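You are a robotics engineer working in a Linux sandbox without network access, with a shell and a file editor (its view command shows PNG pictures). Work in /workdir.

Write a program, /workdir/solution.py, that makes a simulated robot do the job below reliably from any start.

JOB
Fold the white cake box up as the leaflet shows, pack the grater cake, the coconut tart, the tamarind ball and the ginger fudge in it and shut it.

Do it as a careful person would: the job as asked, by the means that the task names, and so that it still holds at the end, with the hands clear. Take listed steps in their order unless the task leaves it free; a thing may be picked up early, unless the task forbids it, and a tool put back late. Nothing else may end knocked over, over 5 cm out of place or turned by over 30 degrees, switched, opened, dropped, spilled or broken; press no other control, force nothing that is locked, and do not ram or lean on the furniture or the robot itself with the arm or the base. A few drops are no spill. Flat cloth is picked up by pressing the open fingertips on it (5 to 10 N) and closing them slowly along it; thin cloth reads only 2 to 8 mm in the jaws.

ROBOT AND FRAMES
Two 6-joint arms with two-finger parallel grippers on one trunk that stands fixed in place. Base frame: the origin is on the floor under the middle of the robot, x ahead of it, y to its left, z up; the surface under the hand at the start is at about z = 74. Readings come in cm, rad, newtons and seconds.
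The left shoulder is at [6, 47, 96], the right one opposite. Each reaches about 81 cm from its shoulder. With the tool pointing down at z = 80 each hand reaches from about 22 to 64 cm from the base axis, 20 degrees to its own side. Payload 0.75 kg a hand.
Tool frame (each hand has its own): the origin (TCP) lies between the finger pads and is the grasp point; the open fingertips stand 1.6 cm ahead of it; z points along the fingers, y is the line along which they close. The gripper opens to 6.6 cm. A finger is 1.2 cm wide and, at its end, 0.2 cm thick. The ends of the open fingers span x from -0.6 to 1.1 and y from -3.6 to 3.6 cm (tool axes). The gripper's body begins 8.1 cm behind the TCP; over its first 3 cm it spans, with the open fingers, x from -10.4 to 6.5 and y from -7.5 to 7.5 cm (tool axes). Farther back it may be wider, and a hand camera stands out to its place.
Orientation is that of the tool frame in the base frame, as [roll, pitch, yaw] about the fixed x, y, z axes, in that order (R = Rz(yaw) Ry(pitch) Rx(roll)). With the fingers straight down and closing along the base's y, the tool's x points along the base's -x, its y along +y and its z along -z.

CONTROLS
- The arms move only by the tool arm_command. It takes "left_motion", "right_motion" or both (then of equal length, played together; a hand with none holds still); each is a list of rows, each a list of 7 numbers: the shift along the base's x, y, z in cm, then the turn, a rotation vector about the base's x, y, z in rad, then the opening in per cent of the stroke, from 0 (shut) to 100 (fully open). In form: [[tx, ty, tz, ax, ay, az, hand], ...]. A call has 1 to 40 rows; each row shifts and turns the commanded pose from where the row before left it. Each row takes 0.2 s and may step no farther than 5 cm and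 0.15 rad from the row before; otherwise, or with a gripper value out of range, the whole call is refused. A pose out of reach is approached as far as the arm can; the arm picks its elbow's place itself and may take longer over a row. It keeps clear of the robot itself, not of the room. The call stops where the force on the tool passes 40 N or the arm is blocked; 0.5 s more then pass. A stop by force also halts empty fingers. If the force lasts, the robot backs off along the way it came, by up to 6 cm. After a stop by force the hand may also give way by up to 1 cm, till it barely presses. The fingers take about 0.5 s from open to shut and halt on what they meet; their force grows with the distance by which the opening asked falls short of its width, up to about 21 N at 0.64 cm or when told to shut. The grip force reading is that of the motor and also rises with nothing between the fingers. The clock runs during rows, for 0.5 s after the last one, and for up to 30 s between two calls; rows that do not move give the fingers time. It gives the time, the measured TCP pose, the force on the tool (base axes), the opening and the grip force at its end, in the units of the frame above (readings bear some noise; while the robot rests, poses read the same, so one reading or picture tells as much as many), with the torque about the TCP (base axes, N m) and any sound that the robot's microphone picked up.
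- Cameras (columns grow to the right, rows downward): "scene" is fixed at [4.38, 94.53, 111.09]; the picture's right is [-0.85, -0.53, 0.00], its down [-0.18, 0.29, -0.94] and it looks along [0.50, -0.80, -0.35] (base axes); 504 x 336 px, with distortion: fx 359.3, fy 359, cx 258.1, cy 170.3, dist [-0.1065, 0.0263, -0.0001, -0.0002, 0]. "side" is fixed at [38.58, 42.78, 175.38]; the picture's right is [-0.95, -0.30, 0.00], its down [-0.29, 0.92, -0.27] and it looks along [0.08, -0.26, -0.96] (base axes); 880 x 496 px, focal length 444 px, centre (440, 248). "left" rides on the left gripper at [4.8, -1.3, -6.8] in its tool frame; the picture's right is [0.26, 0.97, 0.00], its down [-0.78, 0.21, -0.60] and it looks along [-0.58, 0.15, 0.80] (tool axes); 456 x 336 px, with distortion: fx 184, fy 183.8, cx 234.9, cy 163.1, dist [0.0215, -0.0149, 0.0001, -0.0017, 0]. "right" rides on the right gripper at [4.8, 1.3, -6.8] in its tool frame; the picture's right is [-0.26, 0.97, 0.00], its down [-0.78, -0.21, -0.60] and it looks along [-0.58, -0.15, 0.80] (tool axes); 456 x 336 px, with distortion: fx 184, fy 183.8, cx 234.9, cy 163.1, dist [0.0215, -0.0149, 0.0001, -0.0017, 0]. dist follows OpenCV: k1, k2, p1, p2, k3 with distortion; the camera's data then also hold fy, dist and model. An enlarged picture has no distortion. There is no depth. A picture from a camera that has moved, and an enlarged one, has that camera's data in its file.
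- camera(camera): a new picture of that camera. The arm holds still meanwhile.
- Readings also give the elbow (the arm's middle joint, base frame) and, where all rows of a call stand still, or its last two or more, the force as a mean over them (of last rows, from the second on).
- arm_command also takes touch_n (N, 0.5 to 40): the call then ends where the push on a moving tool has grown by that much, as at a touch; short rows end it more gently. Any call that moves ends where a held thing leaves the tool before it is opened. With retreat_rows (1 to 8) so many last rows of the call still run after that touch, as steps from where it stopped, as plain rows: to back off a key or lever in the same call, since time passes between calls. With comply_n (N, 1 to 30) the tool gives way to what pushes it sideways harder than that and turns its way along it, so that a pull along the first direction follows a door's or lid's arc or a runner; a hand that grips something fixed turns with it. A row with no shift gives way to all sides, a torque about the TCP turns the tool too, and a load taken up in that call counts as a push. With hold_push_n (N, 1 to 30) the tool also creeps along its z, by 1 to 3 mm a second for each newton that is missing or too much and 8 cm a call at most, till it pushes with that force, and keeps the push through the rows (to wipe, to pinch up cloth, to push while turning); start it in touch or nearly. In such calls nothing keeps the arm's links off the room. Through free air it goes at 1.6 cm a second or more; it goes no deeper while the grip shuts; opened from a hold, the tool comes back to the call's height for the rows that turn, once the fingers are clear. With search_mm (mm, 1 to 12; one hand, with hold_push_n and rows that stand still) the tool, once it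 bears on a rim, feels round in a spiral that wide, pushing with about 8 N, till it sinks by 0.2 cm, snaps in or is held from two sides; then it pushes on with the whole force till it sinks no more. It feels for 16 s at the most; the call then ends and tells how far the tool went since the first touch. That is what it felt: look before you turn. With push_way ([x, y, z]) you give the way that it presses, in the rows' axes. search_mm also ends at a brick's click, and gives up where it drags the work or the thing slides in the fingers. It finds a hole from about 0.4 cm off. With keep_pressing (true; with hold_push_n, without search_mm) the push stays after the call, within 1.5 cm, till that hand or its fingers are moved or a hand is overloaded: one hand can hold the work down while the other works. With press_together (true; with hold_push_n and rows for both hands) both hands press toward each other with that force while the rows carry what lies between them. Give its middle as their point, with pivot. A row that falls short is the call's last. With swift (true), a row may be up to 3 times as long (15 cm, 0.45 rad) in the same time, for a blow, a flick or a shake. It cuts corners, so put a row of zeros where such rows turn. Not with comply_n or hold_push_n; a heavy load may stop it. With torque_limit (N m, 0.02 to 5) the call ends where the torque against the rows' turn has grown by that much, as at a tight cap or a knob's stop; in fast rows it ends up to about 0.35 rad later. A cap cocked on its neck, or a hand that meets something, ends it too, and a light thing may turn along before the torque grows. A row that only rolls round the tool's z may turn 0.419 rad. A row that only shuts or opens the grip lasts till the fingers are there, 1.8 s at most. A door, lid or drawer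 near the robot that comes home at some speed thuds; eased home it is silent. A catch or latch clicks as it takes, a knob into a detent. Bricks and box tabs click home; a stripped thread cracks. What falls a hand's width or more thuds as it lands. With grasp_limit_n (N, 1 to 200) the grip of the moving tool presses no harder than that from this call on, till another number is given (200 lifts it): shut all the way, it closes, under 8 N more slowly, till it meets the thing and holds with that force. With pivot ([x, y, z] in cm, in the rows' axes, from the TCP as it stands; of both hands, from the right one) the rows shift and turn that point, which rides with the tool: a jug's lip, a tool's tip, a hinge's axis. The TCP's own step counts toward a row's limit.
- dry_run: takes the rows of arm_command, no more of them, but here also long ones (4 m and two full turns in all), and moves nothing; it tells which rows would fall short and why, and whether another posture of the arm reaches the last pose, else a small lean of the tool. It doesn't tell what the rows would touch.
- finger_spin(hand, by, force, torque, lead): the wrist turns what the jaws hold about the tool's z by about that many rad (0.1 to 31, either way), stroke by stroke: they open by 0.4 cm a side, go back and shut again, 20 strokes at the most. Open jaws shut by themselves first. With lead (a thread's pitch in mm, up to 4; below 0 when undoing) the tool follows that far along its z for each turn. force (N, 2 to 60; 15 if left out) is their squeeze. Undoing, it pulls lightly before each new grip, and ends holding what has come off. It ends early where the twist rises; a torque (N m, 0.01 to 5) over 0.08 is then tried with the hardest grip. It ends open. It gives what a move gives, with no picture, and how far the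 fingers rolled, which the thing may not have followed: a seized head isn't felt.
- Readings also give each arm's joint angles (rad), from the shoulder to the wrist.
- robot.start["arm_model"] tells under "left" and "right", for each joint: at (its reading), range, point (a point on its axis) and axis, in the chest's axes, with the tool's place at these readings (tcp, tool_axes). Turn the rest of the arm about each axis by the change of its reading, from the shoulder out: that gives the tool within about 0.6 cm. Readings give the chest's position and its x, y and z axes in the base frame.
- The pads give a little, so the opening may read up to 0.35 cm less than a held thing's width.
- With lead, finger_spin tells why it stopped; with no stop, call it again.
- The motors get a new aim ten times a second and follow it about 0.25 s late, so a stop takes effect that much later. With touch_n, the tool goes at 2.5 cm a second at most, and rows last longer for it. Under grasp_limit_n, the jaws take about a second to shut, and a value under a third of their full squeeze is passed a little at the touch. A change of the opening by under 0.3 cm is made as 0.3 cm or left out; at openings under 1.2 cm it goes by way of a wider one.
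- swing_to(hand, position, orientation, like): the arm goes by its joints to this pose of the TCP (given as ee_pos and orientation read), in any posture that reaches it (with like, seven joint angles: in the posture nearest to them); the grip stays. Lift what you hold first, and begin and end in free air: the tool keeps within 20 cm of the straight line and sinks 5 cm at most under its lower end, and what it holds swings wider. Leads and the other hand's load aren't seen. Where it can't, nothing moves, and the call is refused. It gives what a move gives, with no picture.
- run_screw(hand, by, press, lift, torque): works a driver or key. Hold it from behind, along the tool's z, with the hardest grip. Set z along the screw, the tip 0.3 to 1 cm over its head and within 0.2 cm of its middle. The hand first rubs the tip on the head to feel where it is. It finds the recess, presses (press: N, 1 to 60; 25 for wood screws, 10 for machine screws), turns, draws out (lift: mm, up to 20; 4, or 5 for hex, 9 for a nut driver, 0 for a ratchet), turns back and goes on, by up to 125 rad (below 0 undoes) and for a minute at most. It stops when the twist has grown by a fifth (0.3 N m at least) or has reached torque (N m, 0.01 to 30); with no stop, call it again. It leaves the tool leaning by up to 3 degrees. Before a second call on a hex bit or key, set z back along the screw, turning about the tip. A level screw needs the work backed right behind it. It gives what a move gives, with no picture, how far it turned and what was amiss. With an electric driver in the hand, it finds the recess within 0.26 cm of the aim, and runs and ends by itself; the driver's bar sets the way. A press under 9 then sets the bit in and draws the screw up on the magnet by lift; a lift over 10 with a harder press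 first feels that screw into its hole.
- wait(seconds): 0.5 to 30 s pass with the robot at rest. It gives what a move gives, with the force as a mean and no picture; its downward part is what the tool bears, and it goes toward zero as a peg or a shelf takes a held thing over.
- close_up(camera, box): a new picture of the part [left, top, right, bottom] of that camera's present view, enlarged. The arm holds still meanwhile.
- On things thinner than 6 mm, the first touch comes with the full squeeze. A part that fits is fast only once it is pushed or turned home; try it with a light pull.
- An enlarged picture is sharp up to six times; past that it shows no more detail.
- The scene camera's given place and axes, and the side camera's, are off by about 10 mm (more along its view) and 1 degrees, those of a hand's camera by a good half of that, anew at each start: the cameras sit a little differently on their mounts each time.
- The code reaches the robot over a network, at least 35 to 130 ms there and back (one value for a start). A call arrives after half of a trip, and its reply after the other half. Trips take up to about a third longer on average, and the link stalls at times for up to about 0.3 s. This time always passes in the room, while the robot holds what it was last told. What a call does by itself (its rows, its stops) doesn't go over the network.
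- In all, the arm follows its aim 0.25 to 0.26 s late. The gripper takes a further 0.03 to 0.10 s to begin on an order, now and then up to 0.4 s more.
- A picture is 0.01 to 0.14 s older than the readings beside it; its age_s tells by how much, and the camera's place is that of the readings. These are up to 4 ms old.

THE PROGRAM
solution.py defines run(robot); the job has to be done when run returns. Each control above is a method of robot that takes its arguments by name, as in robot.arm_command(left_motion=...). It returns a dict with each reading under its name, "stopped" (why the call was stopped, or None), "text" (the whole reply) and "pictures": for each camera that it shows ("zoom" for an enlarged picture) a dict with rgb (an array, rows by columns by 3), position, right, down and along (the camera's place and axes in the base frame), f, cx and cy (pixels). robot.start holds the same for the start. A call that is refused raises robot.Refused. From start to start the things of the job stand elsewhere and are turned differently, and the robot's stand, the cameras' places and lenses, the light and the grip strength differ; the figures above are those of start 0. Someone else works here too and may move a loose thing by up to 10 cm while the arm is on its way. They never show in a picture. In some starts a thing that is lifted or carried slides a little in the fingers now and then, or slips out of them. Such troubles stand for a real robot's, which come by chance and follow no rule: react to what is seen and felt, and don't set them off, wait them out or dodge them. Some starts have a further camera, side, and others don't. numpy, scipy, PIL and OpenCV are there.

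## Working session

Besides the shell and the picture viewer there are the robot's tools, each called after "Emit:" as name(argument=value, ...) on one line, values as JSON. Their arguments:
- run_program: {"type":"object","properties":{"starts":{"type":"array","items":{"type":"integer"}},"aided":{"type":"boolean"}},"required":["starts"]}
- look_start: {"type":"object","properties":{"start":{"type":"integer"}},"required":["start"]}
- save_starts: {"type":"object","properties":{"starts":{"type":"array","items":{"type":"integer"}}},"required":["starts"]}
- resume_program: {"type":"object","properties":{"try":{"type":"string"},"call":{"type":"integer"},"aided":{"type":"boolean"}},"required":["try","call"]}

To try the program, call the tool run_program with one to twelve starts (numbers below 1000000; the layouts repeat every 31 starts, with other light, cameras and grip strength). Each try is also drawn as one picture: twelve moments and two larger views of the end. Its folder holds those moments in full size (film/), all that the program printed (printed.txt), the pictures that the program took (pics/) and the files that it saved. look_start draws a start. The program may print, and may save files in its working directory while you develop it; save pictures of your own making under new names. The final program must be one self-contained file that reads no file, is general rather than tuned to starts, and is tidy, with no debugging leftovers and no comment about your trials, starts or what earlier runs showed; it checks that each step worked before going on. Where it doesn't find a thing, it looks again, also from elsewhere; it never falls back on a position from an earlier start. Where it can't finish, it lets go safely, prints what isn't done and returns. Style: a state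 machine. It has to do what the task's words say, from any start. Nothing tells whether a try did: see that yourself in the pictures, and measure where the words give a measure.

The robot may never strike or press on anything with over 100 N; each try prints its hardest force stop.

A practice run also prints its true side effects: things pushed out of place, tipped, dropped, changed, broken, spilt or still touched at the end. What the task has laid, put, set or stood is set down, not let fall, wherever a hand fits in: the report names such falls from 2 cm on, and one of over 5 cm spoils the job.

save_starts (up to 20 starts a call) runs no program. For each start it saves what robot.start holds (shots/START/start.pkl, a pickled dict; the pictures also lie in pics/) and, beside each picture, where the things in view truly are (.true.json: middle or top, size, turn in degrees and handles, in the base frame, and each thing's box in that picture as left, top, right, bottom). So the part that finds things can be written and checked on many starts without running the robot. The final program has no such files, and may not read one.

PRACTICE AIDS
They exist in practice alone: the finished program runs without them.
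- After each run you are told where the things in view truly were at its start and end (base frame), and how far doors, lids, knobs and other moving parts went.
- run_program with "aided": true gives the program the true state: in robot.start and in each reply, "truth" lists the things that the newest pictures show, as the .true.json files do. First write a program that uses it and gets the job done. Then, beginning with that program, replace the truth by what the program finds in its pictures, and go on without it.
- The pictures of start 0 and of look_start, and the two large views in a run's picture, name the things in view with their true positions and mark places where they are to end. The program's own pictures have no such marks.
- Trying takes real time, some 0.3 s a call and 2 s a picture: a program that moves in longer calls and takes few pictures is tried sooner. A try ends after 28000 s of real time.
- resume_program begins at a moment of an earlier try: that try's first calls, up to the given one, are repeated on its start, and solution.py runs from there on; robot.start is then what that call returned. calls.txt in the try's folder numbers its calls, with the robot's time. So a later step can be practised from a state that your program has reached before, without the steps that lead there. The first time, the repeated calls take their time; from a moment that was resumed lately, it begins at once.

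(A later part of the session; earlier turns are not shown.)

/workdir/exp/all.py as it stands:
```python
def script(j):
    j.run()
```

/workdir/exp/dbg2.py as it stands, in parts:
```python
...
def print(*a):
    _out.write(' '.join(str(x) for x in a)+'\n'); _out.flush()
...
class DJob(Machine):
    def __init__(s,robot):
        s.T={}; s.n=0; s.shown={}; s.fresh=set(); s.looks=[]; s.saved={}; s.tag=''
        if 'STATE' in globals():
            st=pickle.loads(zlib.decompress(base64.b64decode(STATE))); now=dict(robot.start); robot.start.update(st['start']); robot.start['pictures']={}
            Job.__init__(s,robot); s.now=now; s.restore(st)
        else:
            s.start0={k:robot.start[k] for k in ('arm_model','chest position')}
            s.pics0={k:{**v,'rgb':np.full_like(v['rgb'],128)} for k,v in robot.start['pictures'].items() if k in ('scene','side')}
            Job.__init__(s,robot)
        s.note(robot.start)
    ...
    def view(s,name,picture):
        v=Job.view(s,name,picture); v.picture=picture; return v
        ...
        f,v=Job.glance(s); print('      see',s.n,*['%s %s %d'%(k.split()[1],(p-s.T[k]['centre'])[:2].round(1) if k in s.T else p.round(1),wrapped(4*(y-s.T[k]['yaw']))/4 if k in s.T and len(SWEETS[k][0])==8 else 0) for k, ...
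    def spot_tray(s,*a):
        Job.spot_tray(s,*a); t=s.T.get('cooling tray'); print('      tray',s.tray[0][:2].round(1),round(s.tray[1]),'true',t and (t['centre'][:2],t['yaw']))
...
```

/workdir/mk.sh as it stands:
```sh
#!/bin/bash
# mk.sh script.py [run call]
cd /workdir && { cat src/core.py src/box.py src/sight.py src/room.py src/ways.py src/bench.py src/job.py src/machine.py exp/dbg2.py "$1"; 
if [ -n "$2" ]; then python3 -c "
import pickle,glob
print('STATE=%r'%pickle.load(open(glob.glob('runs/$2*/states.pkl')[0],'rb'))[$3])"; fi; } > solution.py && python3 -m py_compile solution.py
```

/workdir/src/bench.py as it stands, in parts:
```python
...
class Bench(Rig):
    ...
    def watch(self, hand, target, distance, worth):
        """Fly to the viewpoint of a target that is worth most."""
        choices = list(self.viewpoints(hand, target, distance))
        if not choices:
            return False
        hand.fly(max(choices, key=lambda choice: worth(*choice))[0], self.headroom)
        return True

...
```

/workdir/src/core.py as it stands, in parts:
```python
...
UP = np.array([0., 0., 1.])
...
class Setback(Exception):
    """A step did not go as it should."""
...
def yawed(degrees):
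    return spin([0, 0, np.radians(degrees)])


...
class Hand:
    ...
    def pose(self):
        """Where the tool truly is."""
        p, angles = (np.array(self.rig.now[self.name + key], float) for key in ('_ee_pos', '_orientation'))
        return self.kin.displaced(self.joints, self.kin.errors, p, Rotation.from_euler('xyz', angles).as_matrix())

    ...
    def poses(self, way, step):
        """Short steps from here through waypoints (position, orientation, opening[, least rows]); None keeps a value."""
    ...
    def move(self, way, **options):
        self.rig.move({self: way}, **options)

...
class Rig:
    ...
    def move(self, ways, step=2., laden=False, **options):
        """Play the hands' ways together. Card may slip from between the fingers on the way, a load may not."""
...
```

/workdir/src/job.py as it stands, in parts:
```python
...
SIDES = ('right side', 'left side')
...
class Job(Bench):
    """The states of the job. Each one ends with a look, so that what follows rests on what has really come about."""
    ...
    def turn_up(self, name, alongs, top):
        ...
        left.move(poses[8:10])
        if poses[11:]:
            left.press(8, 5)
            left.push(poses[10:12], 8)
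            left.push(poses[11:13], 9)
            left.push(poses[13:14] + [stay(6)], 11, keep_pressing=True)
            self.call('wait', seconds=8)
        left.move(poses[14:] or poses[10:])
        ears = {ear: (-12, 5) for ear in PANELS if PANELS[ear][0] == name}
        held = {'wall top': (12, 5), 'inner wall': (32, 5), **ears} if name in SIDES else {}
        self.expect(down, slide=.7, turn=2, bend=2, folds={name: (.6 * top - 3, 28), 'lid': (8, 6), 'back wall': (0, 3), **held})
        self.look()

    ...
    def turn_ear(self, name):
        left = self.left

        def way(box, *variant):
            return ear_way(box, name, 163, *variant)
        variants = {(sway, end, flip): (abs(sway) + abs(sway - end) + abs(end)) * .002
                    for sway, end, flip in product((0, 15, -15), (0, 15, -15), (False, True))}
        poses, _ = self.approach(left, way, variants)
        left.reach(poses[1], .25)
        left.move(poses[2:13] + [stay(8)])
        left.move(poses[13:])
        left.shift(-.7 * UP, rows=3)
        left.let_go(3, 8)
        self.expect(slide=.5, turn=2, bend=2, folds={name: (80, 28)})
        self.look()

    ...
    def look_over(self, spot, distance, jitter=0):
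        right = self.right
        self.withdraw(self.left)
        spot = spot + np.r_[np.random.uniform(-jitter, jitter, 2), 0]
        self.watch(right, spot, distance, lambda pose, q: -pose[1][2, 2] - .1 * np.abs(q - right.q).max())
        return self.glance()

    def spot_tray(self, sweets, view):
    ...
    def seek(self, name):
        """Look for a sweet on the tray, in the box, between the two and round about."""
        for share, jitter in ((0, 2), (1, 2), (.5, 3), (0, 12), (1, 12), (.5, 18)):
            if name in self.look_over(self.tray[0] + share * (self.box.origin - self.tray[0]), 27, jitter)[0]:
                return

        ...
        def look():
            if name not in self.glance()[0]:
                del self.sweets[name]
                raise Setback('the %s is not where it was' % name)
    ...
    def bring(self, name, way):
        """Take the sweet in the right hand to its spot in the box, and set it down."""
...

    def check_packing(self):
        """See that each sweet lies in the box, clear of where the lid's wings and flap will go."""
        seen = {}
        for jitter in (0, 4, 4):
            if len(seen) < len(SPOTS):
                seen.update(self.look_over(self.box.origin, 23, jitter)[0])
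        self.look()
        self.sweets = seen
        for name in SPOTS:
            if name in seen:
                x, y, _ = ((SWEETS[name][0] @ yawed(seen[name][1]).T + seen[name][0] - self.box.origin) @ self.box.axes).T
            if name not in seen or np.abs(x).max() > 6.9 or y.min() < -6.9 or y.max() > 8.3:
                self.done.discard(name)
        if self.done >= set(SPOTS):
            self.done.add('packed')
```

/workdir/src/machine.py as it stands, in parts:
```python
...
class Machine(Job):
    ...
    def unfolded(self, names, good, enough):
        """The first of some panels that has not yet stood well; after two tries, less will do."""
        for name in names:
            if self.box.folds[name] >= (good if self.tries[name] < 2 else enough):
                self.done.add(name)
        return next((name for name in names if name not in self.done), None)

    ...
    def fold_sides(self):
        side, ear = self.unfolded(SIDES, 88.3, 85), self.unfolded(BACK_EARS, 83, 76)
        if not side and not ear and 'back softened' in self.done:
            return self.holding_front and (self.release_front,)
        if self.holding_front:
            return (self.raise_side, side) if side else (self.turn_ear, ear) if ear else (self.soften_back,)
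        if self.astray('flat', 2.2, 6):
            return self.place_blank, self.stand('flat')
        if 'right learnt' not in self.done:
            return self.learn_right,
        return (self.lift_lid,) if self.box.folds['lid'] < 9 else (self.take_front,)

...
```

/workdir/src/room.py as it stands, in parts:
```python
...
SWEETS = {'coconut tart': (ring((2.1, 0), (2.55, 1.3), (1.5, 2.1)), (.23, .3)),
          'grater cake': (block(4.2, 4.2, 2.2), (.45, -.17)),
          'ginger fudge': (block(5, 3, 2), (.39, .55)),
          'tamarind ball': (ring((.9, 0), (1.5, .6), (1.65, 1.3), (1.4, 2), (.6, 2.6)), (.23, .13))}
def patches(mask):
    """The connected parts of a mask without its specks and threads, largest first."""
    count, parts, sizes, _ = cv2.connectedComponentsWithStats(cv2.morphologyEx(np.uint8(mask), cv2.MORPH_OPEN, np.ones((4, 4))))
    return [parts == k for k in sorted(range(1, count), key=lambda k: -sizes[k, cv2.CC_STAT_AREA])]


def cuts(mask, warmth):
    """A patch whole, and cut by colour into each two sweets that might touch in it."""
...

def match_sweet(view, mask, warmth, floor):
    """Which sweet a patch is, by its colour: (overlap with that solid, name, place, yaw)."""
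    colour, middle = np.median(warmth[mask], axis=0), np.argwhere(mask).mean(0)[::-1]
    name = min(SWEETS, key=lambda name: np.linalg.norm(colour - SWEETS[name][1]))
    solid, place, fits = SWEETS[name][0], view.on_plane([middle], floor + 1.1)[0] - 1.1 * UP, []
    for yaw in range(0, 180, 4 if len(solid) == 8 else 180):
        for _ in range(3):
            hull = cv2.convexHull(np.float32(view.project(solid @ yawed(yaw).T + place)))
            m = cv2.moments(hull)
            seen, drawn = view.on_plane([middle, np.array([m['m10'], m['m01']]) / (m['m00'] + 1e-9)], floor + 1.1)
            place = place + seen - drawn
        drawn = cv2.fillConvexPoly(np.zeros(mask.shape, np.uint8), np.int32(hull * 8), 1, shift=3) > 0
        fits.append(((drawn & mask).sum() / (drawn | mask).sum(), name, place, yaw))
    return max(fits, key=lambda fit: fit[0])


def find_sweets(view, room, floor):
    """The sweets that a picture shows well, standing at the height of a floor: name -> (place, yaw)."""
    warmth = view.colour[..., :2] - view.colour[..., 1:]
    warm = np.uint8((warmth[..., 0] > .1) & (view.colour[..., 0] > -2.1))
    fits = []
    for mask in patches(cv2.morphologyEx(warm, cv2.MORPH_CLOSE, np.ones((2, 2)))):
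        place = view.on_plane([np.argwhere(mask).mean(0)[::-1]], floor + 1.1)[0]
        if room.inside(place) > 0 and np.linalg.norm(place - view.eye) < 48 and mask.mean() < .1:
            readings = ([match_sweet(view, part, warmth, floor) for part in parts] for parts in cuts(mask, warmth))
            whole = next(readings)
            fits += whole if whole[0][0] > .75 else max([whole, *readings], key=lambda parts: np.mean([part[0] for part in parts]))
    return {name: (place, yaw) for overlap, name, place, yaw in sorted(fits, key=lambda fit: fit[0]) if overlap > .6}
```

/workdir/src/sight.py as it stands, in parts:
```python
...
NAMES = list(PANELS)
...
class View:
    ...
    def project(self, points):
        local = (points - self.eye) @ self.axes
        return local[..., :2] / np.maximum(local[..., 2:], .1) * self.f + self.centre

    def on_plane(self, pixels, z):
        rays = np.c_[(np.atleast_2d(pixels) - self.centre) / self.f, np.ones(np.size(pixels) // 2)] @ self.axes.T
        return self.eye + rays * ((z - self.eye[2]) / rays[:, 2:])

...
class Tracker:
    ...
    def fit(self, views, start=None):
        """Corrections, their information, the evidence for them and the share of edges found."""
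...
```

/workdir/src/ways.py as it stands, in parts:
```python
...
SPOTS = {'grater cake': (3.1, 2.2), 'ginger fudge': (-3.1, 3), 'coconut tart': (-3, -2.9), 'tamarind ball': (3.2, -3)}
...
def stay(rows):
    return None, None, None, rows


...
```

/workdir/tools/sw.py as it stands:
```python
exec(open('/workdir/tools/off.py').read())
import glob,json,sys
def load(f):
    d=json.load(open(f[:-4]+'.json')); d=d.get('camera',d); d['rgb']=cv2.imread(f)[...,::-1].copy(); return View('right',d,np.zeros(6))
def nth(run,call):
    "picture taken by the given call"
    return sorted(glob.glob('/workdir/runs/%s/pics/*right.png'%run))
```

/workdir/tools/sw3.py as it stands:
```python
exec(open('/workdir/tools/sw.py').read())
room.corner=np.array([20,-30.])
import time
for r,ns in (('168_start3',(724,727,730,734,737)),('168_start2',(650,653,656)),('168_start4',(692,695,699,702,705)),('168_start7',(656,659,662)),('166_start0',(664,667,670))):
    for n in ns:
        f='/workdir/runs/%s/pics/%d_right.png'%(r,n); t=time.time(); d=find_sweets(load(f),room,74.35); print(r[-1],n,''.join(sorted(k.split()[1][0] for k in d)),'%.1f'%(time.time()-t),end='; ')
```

View /workdir/view/a.png

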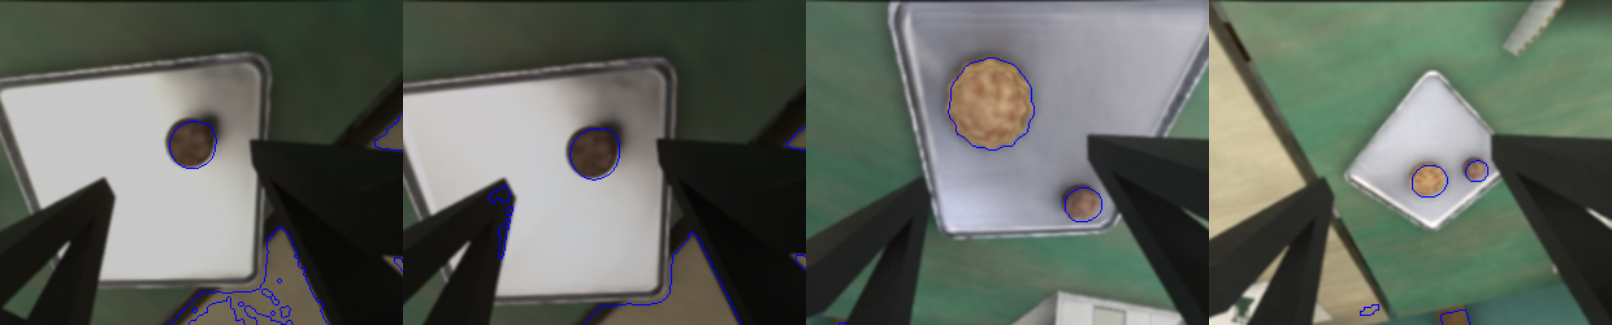

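```bash
cd /workdir && sed -n '/^class Tracker/,$p' src/sight.py | sed -n '1,400p' | awk '/def expect/,/def find_blank/' | head -150
```

```text
    def expect(self, box=None, slide=.3, turn=1., lift=0., bend=1., folds=()):
        """Tell how far the box may be from where it is thought to be; folds: name -> (angle, doubt), in degrees."""
        box = box or self.box
        if not lift:
            box = box.stood(*box.origin[:2], box.yaw)
        self.box = box.folded({name: angle for name, (angle, _) in dict(folds).items()})
        tilt = max(lift / 12, .006)
        self.loosen(self.POSE + np.array([0, 1, 5]), [slide, slide, np.radians(turn)], False)
        self.loosen(self.POSE + np.array([2, 3, 4]), [max(lift, .03), tilt, tilt], True)
        self.loosen(np.arange(self.FOLD + 1, self.SIZE), np.radians(bend), False)
        for name, (_, doubt) in dict(folds).items():
            self.loosen(self.FOLD + NAMES.index(name), np.radians(doubt), True)

    def doubt(self, name):
        k = self.FOLD + NAMES.index(name)
        return np.degrees(np.sqrt(self.P[k, k]))

    def aim(self, view, errors=None, own=0):
        """Put a view's camera where it truly is."""
        errors = self.errors if errors is None else errors
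        axes, eye = view.given
        if view.name in self.ARM:
            eye, axes = self.arms[view.name].displaced(view.joints, errors[self.ARM[view.name]:][:6], eye, axes)
        error = errors[self.CAMERA[view.name]:][:6] + own
        view.eye, view.axes = eye + axes @ error[:3], axes @ spin(error[3:])
        return view

    def state(self, x, views):
        """The box for the corrections x; the views' cameras are set to match."""
        for k, view in enumerate(views):
            self.aim(view, self.errors + x[:self.POSE], x[self.SIZE + 6 * k:][:6])
        folds = {name: self.box.folds[name] + np.degrees(x[self.FOLD + k]) for k, name in enumerate(NAMES) if k}
        return Box(self.box.origin + x[self.POSE:][:3], spin(x[self.POSE + 3:][:3]) @ self.box.axes, folds)

    def measure(self, x, views, reach):
        """Edge candidates of all views, and how each correction moves the model's edges across them."""
        box, moves = self.state(x, views), np.zeros((len(NAMES), len(x), 6))
        moves[0, self.POSE:][:6] = twists(np.eye(3), box.origin, True)
        for k, name in list(enumerate(NAMES))[1:]:
            point, axes = box.crease(name)
            moves[k] = moves[NAMES.index(PANELS[name][0])]
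            moves[k, self.FOLD + k] = twists(axes[:, 1:2], point + axes[:, 2] * CARD / 2)
        found = []
        for k, view in enumerate(views):
            edges, camera = view.edges(box, reach), np.zeros((len(x), 6))
            if edges:
                camera[self.CAMERA[view.name]:][:6] = camera[self.SIZE + 6 * k:][:6] = twists(view.axes, view.eye, True)
                if view.name in self.ARM:
                    joints = self.arms[view.name].chain(view.joints)[0]
                    camera[self.ARM[view.name]:][:6] = [twists(axis[:, None], point)[0] for axis, point in joints]
                J = np.einsum('ndk,nk->nd', (moves - camera)[edges.panel], edges.wrench)
                found.append((J, *edges.peaks(), np.hypot(.7, .06 * edges.scale)))
        return [np.concatenate(part) for part in zip(*found)] if found else None

    def anneal(self, x, views, information, window, stages):
        """Draw the model onto the nearest edges through ever narrower windows."""
        H = information
        for reach, widths in stages:
            measured = self.measure(x, views, reach)
            if not measured:
                break
            J, strength, place, least = measured
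            spread, step = np.sqrt(((J @ window) * J).sum(1)), np.zeros(len(x))
            for width in widths:
                s = np.clip(width * spread, least, reach / 2.5)
                near = strength ** 2 * np.exp(-.5 * ((place - (J @ step)[:, None]) / s[:, None]) ** 2)
                total = near.sum(1) + 1e-9
                weight = self.WEIGHT * total / (total + .15) / s ** 2
                H = information + J.T @ (J * weight[:, None])
                step = np.linalg.solve(H, J.T @ (weight * (near * place).sum(1) / total) - information @ x)
            x = x + step
        return x, H

    def scan(self, x, views, k, sigma):
        """Try one crease at all likely angles."""
        angle, x = np.radians(self.box.folds[NAMES[k - self.FOLD]]), x.copy()
        tries = np.arange(max(-3 * sigma, -.4 - angle), min(3 * sigma, 3. - angle), .06)
        scores = []
        for x[k] in tries:
            box = self.state(x, views)
            scores.append(self.WEIGHT * sum(view.evidence(box)[0] for view in views) - .5 * (x[k] / sigma) ** 2)
        x[k] = tries[np.argmax(scores)]
        return x

    def fit(self, views, start=None):
        """Corrections, their information, the evidence for them and the share of edges found."""
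        own = np.repeat([view.slack for view in views], 3)
        prior = block_diag(self.P, np.diag(np.square(own))) + 1e-9 * np.eye(self.SIZE + 6 * len(views))
        x, window = np.zeros(len(prior)), prior.copy()
        if start is not None:
            pose = self.POSE + np.array([0, 1, 5])
            x[pose] = start
            prior[pose, pose] += np.square(start)
        information, sigma = np.linalg.inv(prior), np.sqrt(np.diag(prior))
        wide = [k for k in range(self.FOLD + 1, self.SIZE) if sigma[k] > .1]
        for _ in range(2):
            x, _ = self.anneal(x, views, information, window, ((36, (1.2, 1.2, 1, .8, .6)), (18, (.5, .4, .3, .2, .15))))
            if not wide:
                break
            for k in wide:
                x = self.scan(x, views, k, sigma[k])
                window[k], window[:, k], window[k, k] = 0, 0, .04 ** 2
        x, H = self.anneal(x, views, information, window, ((8, (.2, .15, .1, .05)), (6, (0, 0, 0))))
        box = self.state(x, views)
        score, found, seen = np.sum([view.evidence(box) for view in views], 0)
        return score, found / (seen + 10), x, H

    def accept(self, views, x, H):
        self.box, self.errors = self.state(x, views), self.errors + x[:self.POSE]
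        self.P = np.linalg.inv(H)[:self.SIZE, :self.SIZE]
        for name, k in self.ARM.items():
            self.arms[name].errors = self.errors[k:k + 6]

    def search(self, views, box, *extent):
        return search(views, lambda view: self.aim(view).silhouette(box), box.origin, *extent)

    def update(self, views):
        """Fit the pictures, searching wider if the box is not where it was thought; False if it is not found."""
        best = self.fit(views)
        if best[1] < .8:
            _, shift, turn = self.search(views, self.box, 12, 30)
            best = max(best, self.fit(views, np.r_[shift[:2], np.radians(turn)]), key=lambda result: result[0])
        self.share = best[1]
        if best[1] > .55:
            self.accept(views, *best[2:])
        return best[1] > .55

    def find_blank(self, views):
```

```bash
cd /workdir && python3 - <<'E'
s=open('src/room.py').read()
i=s.index('def match_sweet'); j=s.index('def find_sweets')
s=s[:i]+'''def match_sweet(view, mask, warmth, floor):
    """Which sweet a patch is, by its colour and shape: (fit from 0 to 1, name, place, yaw)."""
    colour, middle = np.median(warmth[mask], axis=0), np.argwhere(mask).mean(0)[::-1]
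    place, fits = view.on_plane([middle], floor + 1.1)[0] - 1.1 * UP, [(0, None, None, 0)]
    for name, (solid, tint) in SWEETS.items():
        unlike = max(0, np.linalg.norm(colour - tint) - .1) * 2
        for yaw in range(0, 180 * (unlike < .3), 4 if len(solid) == 8 else 180):
            for _ in range(3):
                hull = cv2.convexHull(np.float32(view.project(solid @ yawed(yaw).T + place)))
                m = cv2.moments(hull)
                seen, drawn = view.on_plane([middle, np.array([m['m10'], m['m01']]) / (m['m00'] + 1e-9)], floor + 1.1)
                place = place + seen - drawn
            drawn = cv2.fillConvexPoly(np.zeros(mask.shape, np.uint8), np.int32(hull * 8), 1, shift=3) > 0
            fits.append(((drawn & mask).sum() / (drawn | mask).sum() - unlike, name, place, yaw))
    return max(fits, key=lambda fit: fit[0])


'''+s[j:]
s=s.replace("for overlap, name, place, yaw in sorted(fits, key=lambda fit: fit[0]) if overlap > .6}","for fit, name, place, yaw in sorted(fits, key=lambda fit: fit[0]) if fit > .55}")
open('src/room.py','w').write(s)
s=open('src/sight.py').read()
s=s.replace("""        angle, x = np.radians(self.box.folds[NAMES[k - self.FOLD]]), x.copy()
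        tries = np.arange(max(-3 * sigma, -.4 - angle), min(3 * sigma, 3. - angle), .06)""","""        name, x = NAMES[k - self.FOLD], x.copy()
        angle, least = np.radians(self.box.folds[name]), -1.2 if 'ear' in name else -.4
        tries = np.arange(max(-3 * sigma, least - angle), min(3 * sigma, 3. - angle), .06)""")
open('src/sight.py','w').write(s)
s=open('src/job.py').read()
s=s.replace("ears = {ear: (-12, 5) for","ears = {ear: (-16, 11) for")
s=s.replace("""        left.move(poses[2:13] + [stay(8)])
""","""        left.move(poses[2:3])
        if left.width < .1:
            raise Setback('the %s was missed' % name)
        left.move(poses[3:13] + [stay(8)])
""")
open('src/job.py','w').write(s)
s=open('src/machine.py').read()
s=s.replace("self.unfolded(SIDES, 88.3, 85)","self.unfolded(SIDES, 85.5, 83)")
open('src/machine.py','w').write(s)
E
cat >> tools/sw3.py <<'E'
v=load('/workdir/runs/168_start2/pics/650_right.png'); warmth = v.colour[..., :2] - v.colour[..., 1:]
m=[p for p in patches((warmth[..., 0] > .1) & (v.colour[..., 0] > -2.1)) if p[120,268] or p[143,268]][0]
for parts in cuts(m,warmth): print([(p.sum(),np.median(warmth[p],axis=0),*match_sweet(v,p,warmth,74.35)[:2]) for p in parts])
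for n in (645,657): print({k:v[0] for k,v in find_sweets(load('/workdir/runs/168_start3/pics/%d_right.png'%n),room,74.35).items()})
print([k for k in range(40) if 'side' not in pickle.load(open('/workdir/shots/%d/start.pkl'%k,'rb'))['pictures']])
E
python3 tools/sw3.py | sed 's/np\.[a-z0-9]*//g; s/\(\.[0-9][0-9]\)[0-9]*/\1/g'
```

```text
3 724 bcft 0.2; 3 727 bcft 0.3; 3 730 bcft 0.2; 3 734 bcft 0.2; 3 737  0.0; 2 650 bcft 0.1; 2 653 bcft 0.1; 2 656 bcft 0.1; 4 692 bcft 0.2; 4 695 bcft 0.2; 4 699 bcft 0.2; 4 702  0.0; 4 705 bcft 0.3; 7 656 bcft 0.2; 7 659 bcft 0.2; 7 662 bcft 0.2; 0 664 bcft 0.1; 0 667 bcft 0.1; 0 670 bcft 0.1; [((1614), array([0.27, 0.33], dtype=float32), (0.45), 'coconut tart')]
[((909), array([0.25, 0.3 ], dtype=float32), (0.89), 'coconut tart'), ((477), array([0.42, 0.57], dtype=float32), (0.58), 'ginger fudge')]
[((528), array([0.41, 0.57], dtype=float32), (0.63), 'ginger fudge'), ((812), array([0.25, 0.3 ], dtype=float32), (0.79), 'coconut tart')]
{'coconut tart': array([ 65.29, -25.35,  74.35]), 'tamarind ball': array([ 55.29, -14.72,  74.35])}
{'coconut tart': array([ 65.23, -24.94,  74.35]), 'tamarind ball': array([ 55.38, -14.73,  74.35])}
[]
```

```bash
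cd /workdir && python3 - <<'E'
s=open('src/job.py').read()
s=s.replace("""        self.watch(right, spot, distance, lambda pose, q: -pose[1][2, 2] - .1 * np.abs(q - right.q).max())
""","""        self.watch(right, spot, distance,
                   lambda pose, q: -pose[1][2, 2] - .1 * np.abs(q - right.q).max() + .04 * jitter * np.random.rand())
""")
i=s.index('    def check_packing')
s=s[:i]+'''    def check_packing(self):
        """See that each sweet lies in the box, clear of where the lid's wings and flap will go."""
        self.sweets = {}
        for jitter in (0, 4, 4):
            if len(self.sweets) < len(SPOTS):
                self.look_over(self.box.origin, 23, jitter)
        self.look()
        for name in SPOTS:
            if name not in self.sweets:
                self.seek(name)
            if name not in self.sweets:
                print('The %s was set down in the box, but shows neither there nor elsewhere.' % name)
                continue
            place, yaw = self.sweets[name]
            x, y, _ = ((SWEETS[name][0] @ yawed(yaw).T + place - self.box.origin) @ self.box.axes).T
            if np.abs(x).max() > 7.1 or y.min() < -7.1 or y.max() > 8.6:
                self.done.discard(name)
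        if self.done >= set(SPOTS):
            self.done.add('packed')
'''
open('src/job.py','w').write(s)
s=open('exp/dbg2.py').read()
s=s.replace("""        s.T={}; s.n=0;""","""        if globals().get('NOSIDE'): robot.start['pictures'].pop('side',None)
        s.T={}; s.n=0;""")
s=s.replace("""    def spot_tray(s,*a):""","""    def bring(s,name,way):
        w=s.right.width
        try: Job.bring(s,name,way)
        finally: print('      width %.2f'%w)
    def spot_tray(s,*a):""")
open('exp/dbg2.py','w').write(s)
E
./mk.sh exp/all.py
```

```text
(no output)
```

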